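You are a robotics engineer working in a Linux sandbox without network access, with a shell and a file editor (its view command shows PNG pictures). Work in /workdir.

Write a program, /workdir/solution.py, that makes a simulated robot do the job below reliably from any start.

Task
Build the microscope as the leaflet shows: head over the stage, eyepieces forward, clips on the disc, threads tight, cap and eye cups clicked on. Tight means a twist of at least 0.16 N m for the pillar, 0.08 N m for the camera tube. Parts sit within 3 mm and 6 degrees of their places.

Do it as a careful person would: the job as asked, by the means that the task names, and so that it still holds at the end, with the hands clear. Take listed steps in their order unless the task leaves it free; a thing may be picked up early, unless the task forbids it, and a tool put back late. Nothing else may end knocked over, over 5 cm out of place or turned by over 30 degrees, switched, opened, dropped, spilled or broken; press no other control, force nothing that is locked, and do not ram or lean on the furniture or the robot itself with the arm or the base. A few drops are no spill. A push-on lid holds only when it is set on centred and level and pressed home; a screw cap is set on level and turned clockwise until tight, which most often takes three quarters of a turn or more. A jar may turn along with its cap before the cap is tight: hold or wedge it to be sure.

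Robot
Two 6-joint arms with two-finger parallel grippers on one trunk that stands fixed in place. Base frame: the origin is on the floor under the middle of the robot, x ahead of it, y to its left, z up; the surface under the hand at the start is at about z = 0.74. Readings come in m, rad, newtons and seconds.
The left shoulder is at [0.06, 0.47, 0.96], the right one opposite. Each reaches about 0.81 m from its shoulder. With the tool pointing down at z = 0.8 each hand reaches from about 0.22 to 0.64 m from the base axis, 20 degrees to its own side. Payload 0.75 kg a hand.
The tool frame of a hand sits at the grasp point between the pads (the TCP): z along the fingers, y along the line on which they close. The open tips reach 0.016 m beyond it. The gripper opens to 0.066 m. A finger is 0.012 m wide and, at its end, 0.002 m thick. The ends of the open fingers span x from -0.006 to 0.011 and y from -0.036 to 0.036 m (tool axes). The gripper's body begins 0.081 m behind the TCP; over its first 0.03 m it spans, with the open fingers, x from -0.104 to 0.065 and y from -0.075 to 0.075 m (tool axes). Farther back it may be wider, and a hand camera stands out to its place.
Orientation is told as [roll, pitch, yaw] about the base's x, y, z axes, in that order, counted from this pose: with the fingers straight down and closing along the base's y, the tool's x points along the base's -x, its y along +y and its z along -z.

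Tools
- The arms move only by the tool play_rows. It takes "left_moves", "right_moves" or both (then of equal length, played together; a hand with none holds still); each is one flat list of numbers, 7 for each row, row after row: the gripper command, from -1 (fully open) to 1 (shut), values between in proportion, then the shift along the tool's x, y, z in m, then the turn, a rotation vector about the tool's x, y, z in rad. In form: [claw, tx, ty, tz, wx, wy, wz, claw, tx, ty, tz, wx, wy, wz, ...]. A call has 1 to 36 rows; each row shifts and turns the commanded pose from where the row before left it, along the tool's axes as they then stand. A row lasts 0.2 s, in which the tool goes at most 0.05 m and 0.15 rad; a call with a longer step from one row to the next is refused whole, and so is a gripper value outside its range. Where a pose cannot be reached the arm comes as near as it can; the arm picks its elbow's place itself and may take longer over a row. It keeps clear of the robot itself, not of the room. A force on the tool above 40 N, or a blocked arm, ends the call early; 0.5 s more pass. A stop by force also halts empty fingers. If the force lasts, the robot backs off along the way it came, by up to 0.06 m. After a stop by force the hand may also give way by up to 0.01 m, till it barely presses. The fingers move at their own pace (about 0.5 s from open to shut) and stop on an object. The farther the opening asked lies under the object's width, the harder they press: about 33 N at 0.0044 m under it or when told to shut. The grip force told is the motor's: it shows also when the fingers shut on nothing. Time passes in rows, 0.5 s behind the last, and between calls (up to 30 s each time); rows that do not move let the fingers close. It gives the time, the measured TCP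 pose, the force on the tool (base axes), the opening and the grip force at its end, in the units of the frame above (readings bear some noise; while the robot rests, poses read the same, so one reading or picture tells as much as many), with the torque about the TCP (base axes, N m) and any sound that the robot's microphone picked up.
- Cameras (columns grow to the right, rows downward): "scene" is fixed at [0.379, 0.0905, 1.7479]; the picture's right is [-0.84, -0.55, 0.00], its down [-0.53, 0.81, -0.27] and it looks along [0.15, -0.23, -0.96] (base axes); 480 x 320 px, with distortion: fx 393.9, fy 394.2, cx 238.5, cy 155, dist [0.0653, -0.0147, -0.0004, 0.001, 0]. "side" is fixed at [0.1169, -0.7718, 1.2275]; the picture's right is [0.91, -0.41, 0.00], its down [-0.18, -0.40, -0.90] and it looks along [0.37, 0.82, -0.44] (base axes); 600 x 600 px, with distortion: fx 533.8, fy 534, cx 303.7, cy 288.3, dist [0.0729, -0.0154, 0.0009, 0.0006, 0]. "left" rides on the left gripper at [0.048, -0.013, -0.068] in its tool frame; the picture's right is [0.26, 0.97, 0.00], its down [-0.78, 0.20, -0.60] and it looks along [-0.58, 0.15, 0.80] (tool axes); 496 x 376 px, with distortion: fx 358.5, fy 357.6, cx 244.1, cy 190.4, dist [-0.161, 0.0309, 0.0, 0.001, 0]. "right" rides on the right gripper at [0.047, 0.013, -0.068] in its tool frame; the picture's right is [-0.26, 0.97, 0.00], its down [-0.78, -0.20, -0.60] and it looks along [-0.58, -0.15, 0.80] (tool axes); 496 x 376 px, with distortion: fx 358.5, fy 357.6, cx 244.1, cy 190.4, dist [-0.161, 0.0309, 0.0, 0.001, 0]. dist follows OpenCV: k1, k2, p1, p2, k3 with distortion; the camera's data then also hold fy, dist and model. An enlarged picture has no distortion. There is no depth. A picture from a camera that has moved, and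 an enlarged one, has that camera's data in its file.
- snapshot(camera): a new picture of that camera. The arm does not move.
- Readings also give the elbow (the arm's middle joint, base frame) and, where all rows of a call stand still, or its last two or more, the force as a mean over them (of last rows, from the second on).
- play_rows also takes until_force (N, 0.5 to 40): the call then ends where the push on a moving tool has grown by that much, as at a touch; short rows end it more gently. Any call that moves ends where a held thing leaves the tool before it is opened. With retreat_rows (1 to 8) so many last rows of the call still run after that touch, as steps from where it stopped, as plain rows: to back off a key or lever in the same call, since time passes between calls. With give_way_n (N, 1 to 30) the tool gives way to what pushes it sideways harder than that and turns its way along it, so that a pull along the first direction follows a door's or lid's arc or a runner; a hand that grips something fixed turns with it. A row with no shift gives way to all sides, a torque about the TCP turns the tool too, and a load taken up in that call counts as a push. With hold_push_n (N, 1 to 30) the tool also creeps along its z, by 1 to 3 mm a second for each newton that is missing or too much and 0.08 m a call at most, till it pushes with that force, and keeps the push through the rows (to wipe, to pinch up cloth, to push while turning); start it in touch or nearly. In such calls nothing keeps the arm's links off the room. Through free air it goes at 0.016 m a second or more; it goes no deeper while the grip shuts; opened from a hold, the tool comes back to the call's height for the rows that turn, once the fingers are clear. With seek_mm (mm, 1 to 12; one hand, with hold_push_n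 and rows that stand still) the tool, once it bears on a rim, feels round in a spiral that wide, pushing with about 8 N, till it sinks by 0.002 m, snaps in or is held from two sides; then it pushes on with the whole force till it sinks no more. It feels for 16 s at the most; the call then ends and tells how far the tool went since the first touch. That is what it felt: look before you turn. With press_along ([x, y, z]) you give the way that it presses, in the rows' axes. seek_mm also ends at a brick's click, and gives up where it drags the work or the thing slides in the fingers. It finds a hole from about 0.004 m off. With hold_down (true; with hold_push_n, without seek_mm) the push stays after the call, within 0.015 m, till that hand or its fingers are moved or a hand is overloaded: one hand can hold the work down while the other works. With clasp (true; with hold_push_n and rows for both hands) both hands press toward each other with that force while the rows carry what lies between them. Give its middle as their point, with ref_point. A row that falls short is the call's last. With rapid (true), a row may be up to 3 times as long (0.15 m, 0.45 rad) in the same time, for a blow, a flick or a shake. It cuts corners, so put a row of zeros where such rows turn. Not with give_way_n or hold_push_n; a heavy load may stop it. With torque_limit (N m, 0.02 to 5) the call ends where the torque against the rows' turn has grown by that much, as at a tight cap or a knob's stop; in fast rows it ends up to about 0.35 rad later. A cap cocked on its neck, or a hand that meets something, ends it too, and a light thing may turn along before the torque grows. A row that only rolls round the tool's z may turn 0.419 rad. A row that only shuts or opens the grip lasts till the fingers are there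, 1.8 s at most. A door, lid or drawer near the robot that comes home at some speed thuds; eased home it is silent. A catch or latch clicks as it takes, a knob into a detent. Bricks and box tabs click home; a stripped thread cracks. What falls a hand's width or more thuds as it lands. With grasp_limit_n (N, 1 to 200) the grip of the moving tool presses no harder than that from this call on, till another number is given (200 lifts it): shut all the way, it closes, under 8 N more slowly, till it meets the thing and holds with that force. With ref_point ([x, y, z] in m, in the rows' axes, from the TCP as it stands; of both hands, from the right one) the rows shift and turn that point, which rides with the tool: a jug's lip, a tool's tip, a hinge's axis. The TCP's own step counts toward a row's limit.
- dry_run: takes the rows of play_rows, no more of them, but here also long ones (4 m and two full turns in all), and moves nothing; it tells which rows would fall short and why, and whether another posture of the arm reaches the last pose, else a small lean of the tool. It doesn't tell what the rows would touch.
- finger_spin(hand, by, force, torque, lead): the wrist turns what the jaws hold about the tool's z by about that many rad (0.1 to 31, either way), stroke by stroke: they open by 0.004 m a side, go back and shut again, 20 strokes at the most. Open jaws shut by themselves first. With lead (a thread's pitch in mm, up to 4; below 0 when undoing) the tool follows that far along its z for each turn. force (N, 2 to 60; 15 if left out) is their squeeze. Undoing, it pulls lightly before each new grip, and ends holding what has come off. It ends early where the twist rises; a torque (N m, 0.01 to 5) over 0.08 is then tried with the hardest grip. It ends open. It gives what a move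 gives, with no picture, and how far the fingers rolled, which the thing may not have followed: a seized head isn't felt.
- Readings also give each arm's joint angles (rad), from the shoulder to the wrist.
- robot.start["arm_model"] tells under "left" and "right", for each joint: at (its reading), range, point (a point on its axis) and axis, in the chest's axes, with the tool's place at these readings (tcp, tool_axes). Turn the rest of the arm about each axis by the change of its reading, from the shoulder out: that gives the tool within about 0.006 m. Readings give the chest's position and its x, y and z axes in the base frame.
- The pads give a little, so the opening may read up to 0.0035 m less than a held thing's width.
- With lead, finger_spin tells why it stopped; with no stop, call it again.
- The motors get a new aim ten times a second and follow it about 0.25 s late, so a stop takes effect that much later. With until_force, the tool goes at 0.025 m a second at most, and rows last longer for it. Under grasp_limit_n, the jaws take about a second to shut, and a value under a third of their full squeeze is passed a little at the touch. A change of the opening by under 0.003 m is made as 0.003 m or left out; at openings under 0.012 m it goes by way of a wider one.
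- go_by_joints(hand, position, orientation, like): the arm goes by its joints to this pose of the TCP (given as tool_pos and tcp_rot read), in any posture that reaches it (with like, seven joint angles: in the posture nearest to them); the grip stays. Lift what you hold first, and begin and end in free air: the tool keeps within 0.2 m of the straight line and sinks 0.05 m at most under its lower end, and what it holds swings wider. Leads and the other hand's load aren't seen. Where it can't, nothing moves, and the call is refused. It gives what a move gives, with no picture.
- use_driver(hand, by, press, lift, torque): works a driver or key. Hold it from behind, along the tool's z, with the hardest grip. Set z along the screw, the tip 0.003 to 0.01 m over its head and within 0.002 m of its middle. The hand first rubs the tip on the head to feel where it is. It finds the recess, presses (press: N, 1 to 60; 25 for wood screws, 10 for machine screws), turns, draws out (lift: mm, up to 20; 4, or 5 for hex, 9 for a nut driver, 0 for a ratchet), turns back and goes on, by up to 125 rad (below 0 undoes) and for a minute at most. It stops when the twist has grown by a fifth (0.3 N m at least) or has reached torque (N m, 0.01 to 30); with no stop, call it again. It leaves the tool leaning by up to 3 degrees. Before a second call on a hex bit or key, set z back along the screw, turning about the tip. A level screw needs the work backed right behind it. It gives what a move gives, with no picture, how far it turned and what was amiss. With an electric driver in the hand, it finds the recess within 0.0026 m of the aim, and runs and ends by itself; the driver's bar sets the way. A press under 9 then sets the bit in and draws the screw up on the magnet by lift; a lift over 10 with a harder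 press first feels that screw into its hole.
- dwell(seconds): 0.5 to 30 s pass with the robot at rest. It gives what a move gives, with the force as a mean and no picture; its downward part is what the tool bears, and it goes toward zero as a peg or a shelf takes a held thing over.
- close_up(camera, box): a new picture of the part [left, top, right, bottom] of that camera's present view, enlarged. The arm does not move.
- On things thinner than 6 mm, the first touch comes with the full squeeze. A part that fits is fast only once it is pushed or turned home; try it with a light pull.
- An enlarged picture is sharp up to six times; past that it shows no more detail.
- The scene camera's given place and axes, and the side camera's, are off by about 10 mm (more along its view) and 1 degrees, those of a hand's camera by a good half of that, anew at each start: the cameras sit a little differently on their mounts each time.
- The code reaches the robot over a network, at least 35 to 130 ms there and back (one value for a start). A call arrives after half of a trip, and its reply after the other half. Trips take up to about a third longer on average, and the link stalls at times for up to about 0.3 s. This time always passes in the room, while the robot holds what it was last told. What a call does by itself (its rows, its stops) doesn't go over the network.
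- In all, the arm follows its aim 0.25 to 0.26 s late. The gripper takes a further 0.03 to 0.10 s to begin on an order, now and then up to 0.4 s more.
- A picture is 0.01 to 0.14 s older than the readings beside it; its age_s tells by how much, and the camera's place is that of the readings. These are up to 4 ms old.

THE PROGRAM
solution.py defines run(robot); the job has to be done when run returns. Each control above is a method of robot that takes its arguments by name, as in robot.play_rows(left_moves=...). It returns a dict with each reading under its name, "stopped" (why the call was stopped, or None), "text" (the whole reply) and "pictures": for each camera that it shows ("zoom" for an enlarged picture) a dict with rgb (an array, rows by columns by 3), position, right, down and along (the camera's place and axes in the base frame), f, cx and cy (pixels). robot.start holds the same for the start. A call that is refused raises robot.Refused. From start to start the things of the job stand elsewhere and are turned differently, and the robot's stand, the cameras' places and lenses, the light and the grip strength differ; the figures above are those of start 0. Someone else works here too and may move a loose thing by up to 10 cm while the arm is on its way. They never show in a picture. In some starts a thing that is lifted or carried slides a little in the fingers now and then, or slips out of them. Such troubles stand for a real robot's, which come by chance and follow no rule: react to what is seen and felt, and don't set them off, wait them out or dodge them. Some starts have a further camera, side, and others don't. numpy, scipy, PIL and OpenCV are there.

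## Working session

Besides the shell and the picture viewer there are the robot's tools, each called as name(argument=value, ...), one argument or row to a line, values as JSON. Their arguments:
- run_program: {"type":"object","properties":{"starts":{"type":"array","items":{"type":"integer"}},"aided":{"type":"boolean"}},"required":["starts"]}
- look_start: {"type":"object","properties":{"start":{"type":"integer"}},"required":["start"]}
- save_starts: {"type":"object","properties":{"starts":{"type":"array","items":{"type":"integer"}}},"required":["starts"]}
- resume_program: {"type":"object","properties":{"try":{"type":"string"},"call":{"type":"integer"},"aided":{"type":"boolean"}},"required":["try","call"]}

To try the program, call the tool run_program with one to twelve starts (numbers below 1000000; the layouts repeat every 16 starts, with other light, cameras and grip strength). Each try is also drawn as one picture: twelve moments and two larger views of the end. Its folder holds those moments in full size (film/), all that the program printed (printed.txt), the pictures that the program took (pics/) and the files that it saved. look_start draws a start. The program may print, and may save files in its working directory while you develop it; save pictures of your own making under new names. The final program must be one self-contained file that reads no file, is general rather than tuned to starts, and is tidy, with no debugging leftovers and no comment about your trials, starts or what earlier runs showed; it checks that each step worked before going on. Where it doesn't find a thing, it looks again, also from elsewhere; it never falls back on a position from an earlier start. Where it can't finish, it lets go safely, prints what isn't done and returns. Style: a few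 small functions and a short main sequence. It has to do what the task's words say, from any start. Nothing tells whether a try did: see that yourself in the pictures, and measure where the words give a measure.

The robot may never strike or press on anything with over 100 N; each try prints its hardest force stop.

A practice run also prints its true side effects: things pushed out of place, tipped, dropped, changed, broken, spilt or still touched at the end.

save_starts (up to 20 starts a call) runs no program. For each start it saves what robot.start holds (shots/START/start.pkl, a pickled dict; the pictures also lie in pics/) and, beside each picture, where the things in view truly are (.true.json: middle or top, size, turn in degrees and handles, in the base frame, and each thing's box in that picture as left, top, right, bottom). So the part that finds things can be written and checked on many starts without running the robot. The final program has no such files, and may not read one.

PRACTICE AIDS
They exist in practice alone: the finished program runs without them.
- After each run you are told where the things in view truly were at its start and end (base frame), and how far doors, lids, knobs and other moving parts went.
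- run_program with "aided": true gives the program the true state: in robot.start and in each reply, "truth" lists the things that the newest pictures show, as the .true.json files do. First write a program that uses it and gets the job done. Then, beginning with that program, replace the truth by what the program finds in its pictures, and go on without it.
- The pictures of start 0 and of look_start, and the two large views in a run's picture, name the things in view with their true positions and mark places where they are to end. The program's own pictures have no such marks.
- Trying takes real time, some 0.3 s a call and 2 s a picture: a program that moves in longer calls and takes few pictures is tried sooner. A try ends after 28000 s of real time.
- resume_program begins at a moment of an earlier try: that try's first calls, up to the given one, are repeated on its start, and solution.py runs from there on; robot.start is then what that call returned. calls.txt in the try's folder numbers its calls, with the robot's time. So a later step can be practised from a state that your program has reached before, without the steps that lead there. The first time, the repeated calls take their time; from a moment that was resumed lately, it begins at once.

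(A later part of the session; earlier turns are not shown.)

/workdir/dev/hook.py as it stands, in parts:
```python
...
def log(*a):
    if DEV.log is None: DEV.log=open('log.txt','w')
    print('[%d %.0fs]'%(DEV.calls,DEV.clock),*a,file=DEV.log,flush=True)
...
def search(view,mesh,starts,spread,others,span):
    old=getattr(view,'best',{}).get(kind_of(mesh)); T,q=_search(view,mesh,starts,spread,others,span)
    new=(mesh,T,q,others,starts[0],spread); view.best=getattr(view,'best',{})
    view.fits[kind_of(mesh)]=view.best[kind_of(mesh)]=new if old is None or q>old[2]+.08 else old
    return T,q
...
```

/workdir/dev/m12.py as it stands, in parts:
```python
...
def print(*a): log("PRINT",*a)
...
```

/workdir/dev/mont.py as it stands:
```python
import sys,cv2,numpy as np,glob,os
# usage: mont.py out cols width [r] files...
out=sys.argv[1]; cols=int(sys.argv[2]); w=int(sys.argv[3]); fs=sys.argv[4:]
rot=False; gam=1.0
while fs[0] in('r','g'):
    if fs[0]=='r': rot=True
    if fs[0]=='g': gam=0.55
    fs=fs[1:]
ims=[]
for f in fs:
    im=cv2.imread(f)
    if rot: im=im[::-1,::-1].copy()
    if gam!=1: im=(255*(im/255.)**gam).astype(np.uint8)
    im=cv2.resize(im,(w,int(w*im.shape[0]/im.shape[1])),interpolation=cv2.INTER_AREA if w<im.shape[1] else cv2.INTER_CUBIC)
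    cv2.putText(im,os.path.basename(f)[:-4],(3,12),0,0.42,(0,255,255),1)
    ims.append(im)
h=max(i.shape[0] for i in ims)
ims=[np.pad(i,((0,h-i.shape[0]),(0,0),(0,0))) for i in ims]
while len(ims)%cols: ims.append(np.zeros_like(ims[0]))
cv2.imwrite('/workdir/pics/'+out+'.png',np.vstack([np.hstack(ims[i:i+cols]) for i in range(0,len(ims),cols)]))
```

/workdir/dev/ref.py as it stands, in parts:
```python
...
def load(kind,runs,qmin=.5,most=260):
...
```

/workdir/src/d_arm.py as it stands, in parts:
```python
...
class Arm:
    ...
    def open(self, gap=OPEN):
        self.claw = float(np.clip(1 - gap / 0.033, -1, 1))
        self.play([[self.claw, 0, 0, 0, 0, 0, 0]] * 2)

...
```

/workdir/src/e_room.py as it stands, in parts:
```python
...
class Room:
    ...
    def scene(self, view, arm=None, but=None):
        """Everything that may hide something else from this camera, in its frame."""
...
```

View /workdir/pics/a.png

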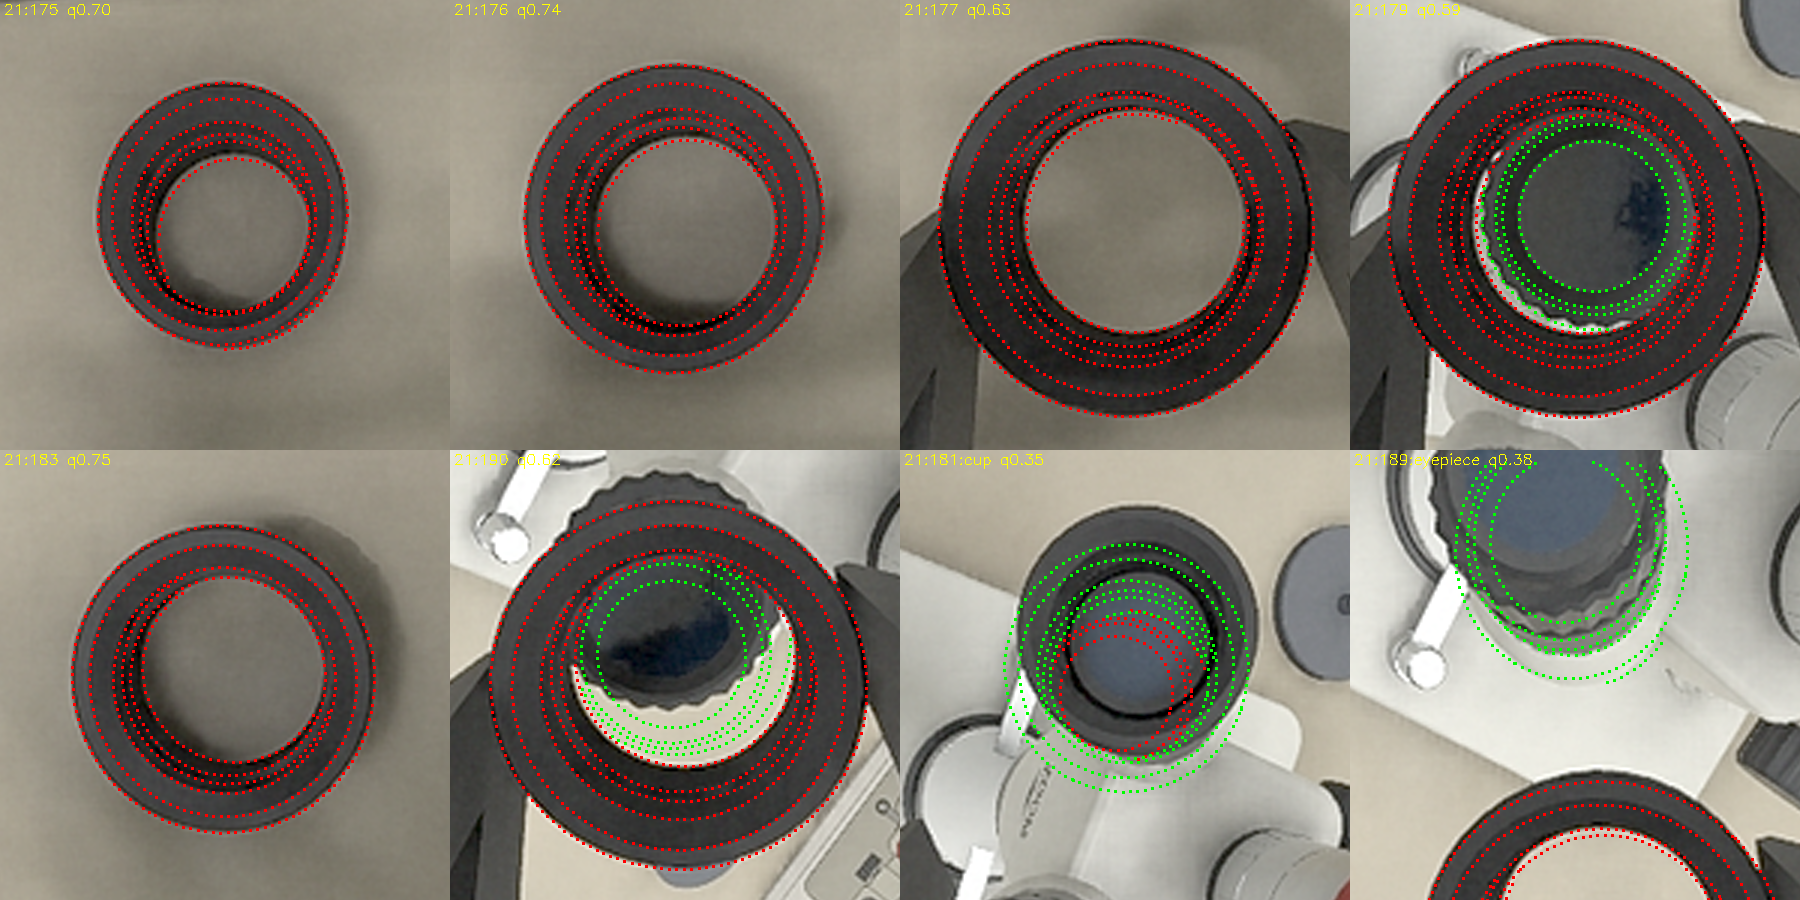

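```bash
cd /workdir; python - <<'E'
import json,glob,re,collections,numpy as np
seen={}
for f in glob.glob('shots/*/pics/*scene.true.json'):
    j=json.load(open(f)); j=j if isinstance(j,list) else j.get('things',j.get('truth'))
    for t in j: seen.setdefault(t['name'],set()).add((tuple(t.get('size',())),tuple(t.get('foot_top_z',()))))
for k,v in seen.items():
    if len(v)<4: print(k,v)
Z=collections.defaultdict(list)
for d in glob.glob('runs/049*'):
    n=9
    for l in open(d+'/log.txt'):
        if ' plan ' in l: n=0; kind=l.split()[3]
        m=re.search(r'locate (\w+) v\d+ q([\d.]+) .* at \[(.*)\]',l)
        if m and n<2 and m[1]==kind:
            n+=1
            if n==2: Z[kind].append(float(m[3].split()[2]))
for k,v in Z.items(): print(k,len(v),np.round(np.median(v),1),np.round(np.std(v),1))
E
```

```text
microscope base {((0.15, 0.21, 0.039), (0.74, 0.779))}
stage disc {((0.056, 0.056, 0.009), (0.74, 0.749))}
stage clip {((0.044, 0.013, 0.022), (0.748, 0.77))}
stop collar {((0.038, 0.038, 0.014), (0.74, 0.754))}
focus arm {((0.072, 0.152, 0.052), (0.74, 0.792))}
microscope head {((0.096, 0.09, 0.119), (0.74, 0.859))}
eyepiece {((0.03, 0.03, 0.043), (0.744, 0.787))}
microscope camera {((0.04, 0.04, 0.05), (0.742, 0.792))}
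pillar {((0.028, 0.028, 0.178), (0.748, 0.926))}
pillar cap {((0.026, 0.026, 0.016), (0.74, 0.756))}
eye cup {((0.036, 0.036, 0.017), (0.74, 0.757))}
camera tube {((0.03, 0.03, 0.044), (0.74, 0.784))}
eyepiece rest {((0.208, 0.048, 0.016), (0.74, 0.756))}
disc 12 740.0 1.7
clip 27 747.7 4.9
pillar 15 748.1 3.5
collar 9 739.8 1.0
arm 5 740.9 0.2
cap 4 739.9 1.4
head 11 741.0 1.3
tube 3 738.5 0.5
camera 2 741.9 0.5
eyepiece 4 744.3 0.8
cup 6 742.3 0.9
```

```bash
cd /workdir; cp -r src /tmp/src_049; for s in 19 21; do grep -h "TRUE camera\|TRUE tube\|TRUE pillar\|TRUE cap\|TRUE collar" runs/049_start$s/log.txt | sed 's/.*TRUE//; s/  */ /g' | tr '\n' ';'; echo; done; grep -h "OFFSET disc" runs/049_*/log.txt | sed 's/.*disc//; s/  */ /g' | tr '\n' ' '; python dev/mont.py a 3 640 runs/049_start1[689]/o00[45]?.png runs/049_start2[035]/o00[45]?.png
```

```text
 pillar [579. -74. 772.] yaw -1.0 tilt 0 z [0.772, 0.95]; collar [579. -74. 852.] yaw 229.0 tilt 0 z [0.852, 0.866]; pillar [579. -74. 767.] yaw 0.0 tilt 0 z [0.767, 0.945]; pillar [579. -74. 767.] yaw 0.0 tilt 0 z [0.767, 0.945]; pillar [579. -74. 767.] yaw 0.0 tilt 0 z [0.767, 0.945]; cap [579. -74. 938.] yaw 203.0 tilt 0 z [0.938, 0.954]; tube [495. -58. 930.] yaw 259.0 tilt 1 z [0.93, 0.975]; camera [495. -60. 953.] yaw -10.0 tilt 1 z [0.953, 1.004]; tube [495. -60. 927.] yaw 258.0 tilt 1 z [0.927, 0.972];
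 pillar [624. -78. 772.] yaw 184.0 tilt 0 z [0.772, 0.95]; collar [622. -76. 852.] yaw -44.0 tilt 0 z [0.852, 0.866]; pillar [621. -77. 767.] yaw 182.0 tilt 0 z [0.767, 0.945]; pillar [621. -77. 767.] yaw 182.0 tilt 0 z [0.767, 0.945]; pillar [621. -77. 767.] yaw 182.0 tilt 0 z [0.767, 0.945]; cap [621. -77. 938.] yaw -57.0 tilt 0 z [0.938, 0.954]; tube [536. -78. 930.] yaw -41.0 tilt 1 z [0.93, 0.975]; camera [535. -77. 953.] yaw 16.0 tilt 1 z [0.953, 1.004]; tube [536. -77. 927.] yaw -43.0 tilt 1 z [0.927, 0.972];
 [ 0. 0.6 0.1 -0.5 -0. -0. ]  [0.1 0.5 1.6 0. 0. 0. ]  [-0. -0.2 0.8 -0.4 -0.5 -0. ]  [ 0.2 0.2 0.2 0.2 0.3 -0. ]  [ 0.3 0.2 0.7 -0. 0. 0. ]  [ 0.7 -0. 0.4 0.1 0. -0. ]  [ 0.7 -0.4 0.6 0.6 -0. -0. ]  [ 0. 0.5 -0. -0.2 0. -0. ]  [ 0.2 0.3 0.6 -0. 0.2 0. ]  [ 0. 0.5 1.3 0.3 0.2 -0. ]  [ 0.5 -0. 0.4 0.1 0.2 -0. ]  [ 0.7 0. 0.8 -0. 0.2 0. ] 
```

View /workdir/pics/a.png

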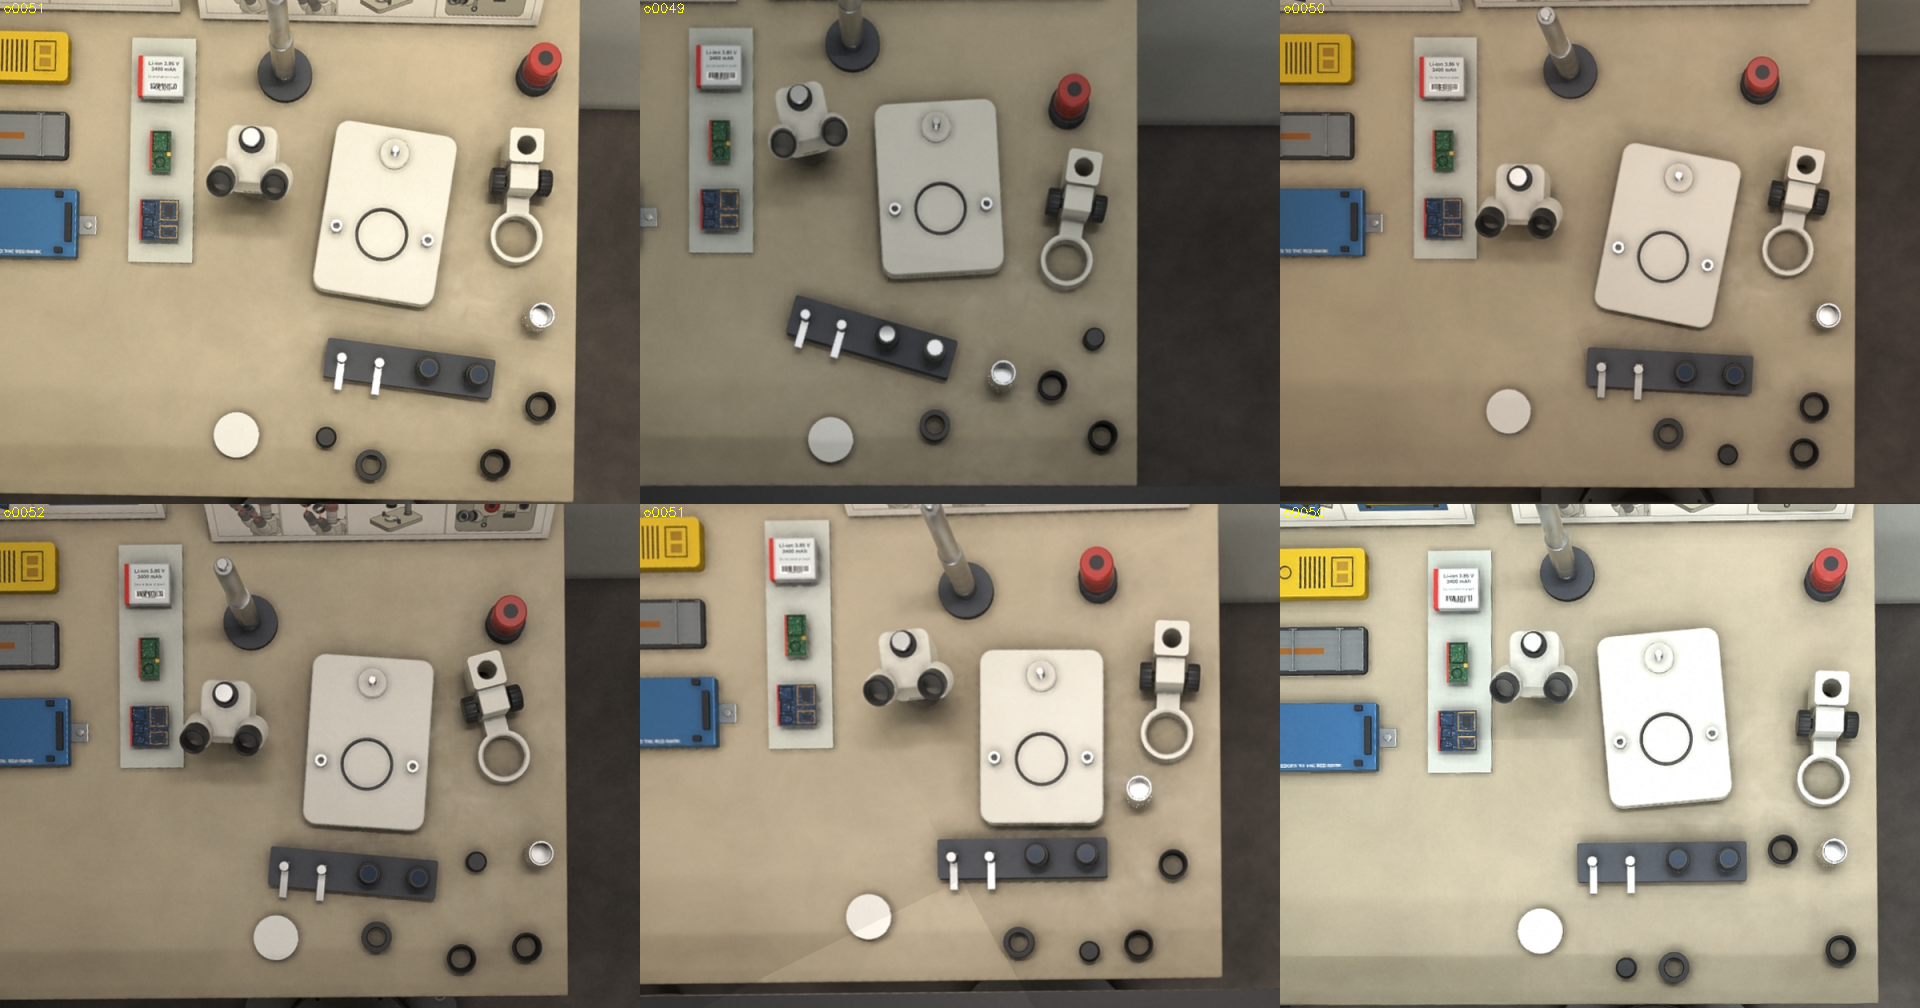

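```bash
cd /workdir; wc -l src/*.py; cat src/a_*.py src/b_*.py
```

```text
  102 src/a_kin.py
  126 src/b_shapes.py
  154 src/c_vision.py
  240 src/d_arm.py
  178 src/e_room.py
   74 src/f_calib.py
   24 src/g_survey.py
  285 src/h_handle.py
  240 src/i_build.py
   63 src/j_main.py
 1486 total
"""Builds the microscope: finds the parts, calibrates both arms on the base, then fits part after part by sight and feel."""
import copy
import itertools
from functools import cached_property

import cv2
import numpy as np
from scipy.optimize import least_squares
from scipy.spatial import cKDTree
from scipy.spatial.transform import Rotation

# ---------------------------------------------------------------- poses and arm geometry

UP = np.array([0.0, 0.0, 1.0])
DOWN_AXES = np.diag([-1.0, 1.0, -1.0])
UPPER, FORE, HAND, KINK = 0.30594, 0.3, 0.1998, 0.1965
LOW = np.array([-3.0, -1.55, 0.12, -3.0, 0.12, -3.0])
HIGH = np.array([3.0, 1.38, 2.85, 3.0, 2.15, 3.0])


def frame(p=(0, 0, 0), R=np.eye(3)):
    T = np.eye(4)
    T[:3, :3], T[:3, 3] = R, p
    return T


def rot(v):
    return cv2.Rodrigues(np.array(v, float))[0]


def turn_of(R):
    return Rotation.from_matrix(R).as_rotvec()


def inv(T):
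    return frame(-T[:3, :3].T @ T[:3, 3], T[:3, :3].T)


def put(points, T):
    return points @ T[:3, :3].T + T[:3, 3]


def twist(A, B):
    """The shift and turn from pose A to pose B in the axes that both are given in."""
    return np.r_[B[:3, 3] - A[:3, 3], turn_of(B[:3, :3] @ A[:3, :3].T)]


def moved(T, d):
    return T @ frame(d[:3], rot(d[3:]))


def shifted(T, d):
    return frame(d) @ T


def yawed(p, yaw=0.0):
    return frame(p, rot([0, 0, yaw]))


def tool(p, heading, tilt, roll=0.0):
    """A tool pose with the fingers tilted from straight down toward the heading."""
    return frame(p, rot([0, 0, heading]) @ rot([0, -tilt, 0]) @ DOWN_AXES @ rot([0, 0, roll]))


def forward(shoulder, q):
    """Tool pose, joint axes and joint places for heading, lift, elbow and the three wrist angles."""
    R, p, axes, places = np.eye(3), shoulder, [], []
    for k, length, a in zip((2, 1, 1, 2, 1, 2), (0, UPPER, FORE, 0, 0, HAND), q):
        axes.append(R[:, k])
        places.append(p)
        R = R @ rot(np.eye(3)[k] * a)
        p = p + R[:, 2] * length
    return frame(p, R), np.array(axes), np.array(places)


def jacobian(shoulder, q):
    T, axes, places = forward(shoulder, q)
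    return np.vstack([np.cross(axes, T[:3, 3] - places).T, axes.T])


def weight(shoulder, q):
    """The moment of the arm's own weight about each joint."""
    T, axes, at = forward(shoulder, q)
    links = [(1, 0.8, at[1] + at[2]), (3, 0.8, at[2] + at[4]), (5, 1.0, at[4] + T[:3, 3])]
    return sum((np.cross(mid / 2 - at, -9.8 * mass * UP) * axes).sum(1) * (np.arange(6) <= last)
               for last, mass, mid in links)


def inverse(shoulder, T, near=None):
    """Joint angles for a tool pose, with the wrist bent one way and wound as in the given posture; None out of reach."""
    w = T[:3, 3] - HAND * T[:3, 2] - shoulder
    c = (w @ w - UPPER ** 2 - FORE ** 2) / (2 * UPPER * FORE)
    if abs(c) >= 1:
        return None
    bend = np.arccos(c)
    heading = np.arctan2(w[1], w[0])
    lift = np.arctan2(np.hypot(w[0], w[1]), w[2]) - np.arctan2(FORE * np.sin(bend), UPPER + FORE * c)
    R = (rot([0, 0, heading]) @ rot([0, lift + bend, 0])).T @ T[:3, :3]
    wrist = np.array([np.arctan2(R[1, 2], R[0, 2]), np.arccos(np.clip(R[2, 2], -1, 1)), np.arctan2(R[2, 1], -R[2, 0])])
    if near is not None:
        wrist = near[3:] + (wrist - near[3:] + np.pi) % (2 * np.pi) - np.pi
    return np.r_[heading, lift, bend, wrist]


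# ---------------------------------------------------------------- shapes (sizes in mm)

BLACK, GREY, RED, STEEL, WHITE = 0.05, 0.15, 0.35, 0.6, 0.9


class Mesh:
    """Quads and their edges, joined from solids that are given as stacks of rings."""

    def __init__(self, *solids):
        v, f, e, side, tone = [], [], [], [], []
        for rings, shade in solids:
            K, N, _ = rings.shape
            k, n = np.meshgrid(np.arange(K), np.arange(N), indexing="ij")
            first = sum(map(len, v))
            ids = lambda *steps: first + np.stack([(k + a) % K * N + (n + b) % N for a, b in steps], -1).reshape(K * N, -1)
            v.append(rings.reshape(-1, 3) / 1000)
            f.append(ids((0, 0), (0, 1), (1, 1), (1, 0)))
            e += [ids((0, 0), (0, 1)), ids((0, 0), (1, 0))]
            side += [ids((0, 0), (-1, 0)), ids((0, 0), (0, -1))]
            tone.append(np.repeat(np.broadcast_to(shade, K), N))
        self.v, self.f, e, side, self.tone = map(np.concatenate, (v, f, e, side, tone))
        quad = self.v[self.f]
        n = np.cross(quad[:, 2] - quad[:, 0], quad[:, 3] - quad[:, 1])
        self.n = n / (np.linalg.norm(n, axis=1, keepdims=True) + 1e-18)
        real = np.linalg.norm(self.v[e[:, 0]] - self.v[e[:, 1]], axis=1) > 1e-5
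        self.e, self.side = e[real], side[real]
        a, b = self.side.T
        self.crease = ((self.n[a] * self.n[b]).sum(1) < 0.85) | (self.tone[a] != self.tone[b])
        self.middle = (self.v.min(0) + self.v.max(0)) / 2

    def cloud(self, spacing):
        """Points spread over the surface."""
        points = []
        for a, b, c, d in self.v[self.f]:
            u, w = (np.linspace(0, 1, 2 + int(np.linalg.norm(side, axis=1).max() / spacing))
                    for side in ([b - a, c - d], [d - a, c - b]))
            near, far = a + np.outer(u, b - a), d + np.outer(u, c - d)
            points.append((near + w[:, None, None] * (far - near)).reshape(-1, 3))
        points = np.concatenate(points)
        return points[np.unique(np.rint(points / spacing), axis=0, return_index=True)[1]]

    @cached_property
    def tree(self):
        return cKDTree(self.cloud(0.003))

    @cached_property
    def coarse(self):
        return self.cloud(0.012)


def at(x=0, y=0, z=0, turn=(0, 0, 0)):
    return frame((x, y, z), rot(np.radians(turn)))


def lathe(profile, tone, place=np.eye(4), n=48):
    r, z = np.array(profile, float).T
    a = np.arange(n) * 2 * np.pi / n
    return put(np.stack([np.outer(r, np.cos(a)), np.outer(r, np.sin(a)), np.outer(z, np.ones(n))], -1), place), tone


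def rod(r, z0, z1, bevel=0):
    return [(0, z0), (r, z0), *([(r, z1 - bevel)] if bevel else []), (r - bevel, z1), (0, z1)]


def ring(bore, r, z0, z1, funnel=0, bevel=0):
    return [(bore, z0), *rod(r, z0, z1, bevel)[1:-1], (bore + funnel, z1), *([(bore, z1 - funnel)] if funnel else [])]


def loft(sections, tone, place=np.eye(4)):
    ends = [[np.mean(s, 0)] * len(s) for s in (sections[0], sections[-1])]
    return put(np.array([ends[0], *sections, ends[1]], float), place), tone


def plate(x0, x1, y, z, corner):
    a = np.radians(np.arange(4)[:, None] * 90 + np.linspace(0, 90, 6)).ravel()
    hubs = [[x1 - corner, y - corner], [x0 + corner, y - corner], [x0 + corner, corner - y], [x1 - corner, corner - y]]
    return np.c_[np.repeat(hubs, 6, 0) + corner * np.c_[np.cos(a), np.sin(a)], np.full(24, z)]


def slab(x0, x1, y, z0, z1, corner, tone, below=0, above=0):
    """A box with round corners, and with its lower and upper edges rounded by these radii."""
    arc = lambda r: [(r - r * np.cos(a), r - r * np.sin(a)) for a in np.radians([0, 30, 60, 90])[:4 if r else 1]]
    levels = [(d, z0 + h) for d, h in arc(below)[::-1]] + [(d, z1 - h) for d, h in arc(above)]
    return loft([plate(x0 + d, x1 - d, y - d, z, corner - d) for d, z in levels], tone)


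def fingers(gap):
    """Both fingers in the tool frame, for an opening in m."""
    g = gap * 500
    section = lambda x0, x1, i, o0, o1, z, s: [(x1, s * (g + i), z), (x1, s * (g + o1), z), (x0, s * (g + o0), z), (x0, s * (g + i), z)][::s]
    return Mesh(*[loft([section(-23, 15, 5.3, 18.5, 23.5, -34, s), section(-5, 5, 0, 1.6, 1.6, 16, s)], BLACK) for s in (1, -1)])


def ocular(side):
    """The mouth of one of the head's two slanted tubes."""
    return at(-43.2, 30 * side, 111.6, (0, -30, 0))


SHAPES = {
    "base": Mesh(slab(-105, 105, 75, 0, 22, 16, WHITE, 2.5, 2.5), lathe(ring(28.6, 32.4, 22, 23.8), BLACK, at(-28)),
                 *[lathe(ring(3.5, 7.8, 22, 30.2, 1.5, 0.8), STEEL, at(-28, y), 24) for y in (54, -54)],
                 lathe(rod(18.4, 22, 24.8), WHITE, at(71.8), 32), lathe(rod(4.8, 24.8, 39, 1), STEEL, at(71.8), 24)),
    "disc": Mesh(lathe(rod(28, 0.5, 8.3), WHITE)),
    "clip": Mesh(lathe(rod(2.5, 0, 8), STEEL, n=16), lathe(rod(6.5, 9, 21.7, 1), STEEL, n=24), slab(-4, 38, 4.5, 8, 9, 0.2, STEEL)),
    "pillar": Mesh(lathe([(0, 0), (14, 0), (14, 84.7), (11, 84.7), (11, 168), (9.1, 171), (5.8, 171), (5.8, 177.3), (5.2, 178), (0, 178)], STEEL)),
    "collar": Mesh(lathe(ring(11.5, 19, 0, 14, 1.2), BLACK)),
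    "arm": Mesh(slab(-20.1, 20.1, 20.1, 0, 52, 5.5, WHITE), lathe(rod(12.1, 52, 52.1), GREY, n=32),
                slab(-54, -20, 17.1, 0, 46, 2.7, WHITE, 0, 2.5), slab(-71, -53, 14, 0, 17.5, 1, WHITE),
                lathe(ring(25.5, 32, 0, 17.8, 2), WHITE, at(-100.2)),
                *[lathe(rod(15.7, 22, 36, 1.5), BLACK, at(-36.1, 0, 26, (90 * s, 0, 0)), 24) for s in (1, -1)]),
    "cap": Mesh(lathe(rod(13, 0, 16, 3), BLACK)),
    "head": Mesh(lathe([(0, 0), (23.3, 0), (24.8, 1.5), (24.8, 45.7), (0, 45.7)], BLACK), slab(-32, 33.4, 28.6, 45.7, 87.7, 11, WHITE, 2.7, 2.7),
                 lathe(rod(15, 87.7, 90.5), BLACK, at(15.8), 32), lathe(rod(10.5, 90.5, 98.6, 1), STEEL, at(15.8), 32),
                 *[lathe(ring(11.9, 15, -22, 0, 1.2, 0.5), BLACK, ocular(s), 32) for s in (1, -1)],
                 *[lathe([(0, -54), (17.7, -54), (18, -27), (15, -22), (0, -22)], [WHITE] * 3 + [GREY] * 2, ocular(s), 32) for s in (1, -1)]),
    "tube": Mesh(lathe([(0, 0), (15.1, 0), (15.1, 43.5), (14.6, 45), (13.2, 45), (12, 43.7), (12, 22), (0, 22)], STEEL)),
    "camera": Mesh(lathe([(0, 0), (11.5, 0), (11.5, 18), (20, 18), (20, 48), (18, 50), (9, 50), (0, 50)], [BLACK] * 2 + [RED] * 4 + [BLACK] * 2)),
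    "eyepiece": Mesh(lathe([(0, 0), (11.5, 0), (11.5, 19), (14.9, 19), (14.9, 35), (12, 35), (12, 42), (11, 43), (9, 43), (0, 43)],
                           [STEEL] * 2 + [BLACK] * 6 + [GREY] * 2)),
    "cup": Mesh(lathe([(12.4, 0), (15.8, 0), (15.8, 7.5), (18, 9.3), (18, 16.9), (15.9, 16.9), (13.5, 14.6), (13.5, 9.1), (12.4, 9.1)], BLACK)),
    "rest": Mesh(slab(-24, 24, 104, 0, 16, 3.5, GREY)),
    "cradle": Mesh(lathe(ring(12, 24, 0, 19.5), GREY)),
    "foot": Mesh(lathe(rod(34, 0, 7.5), GREY)),
}
```

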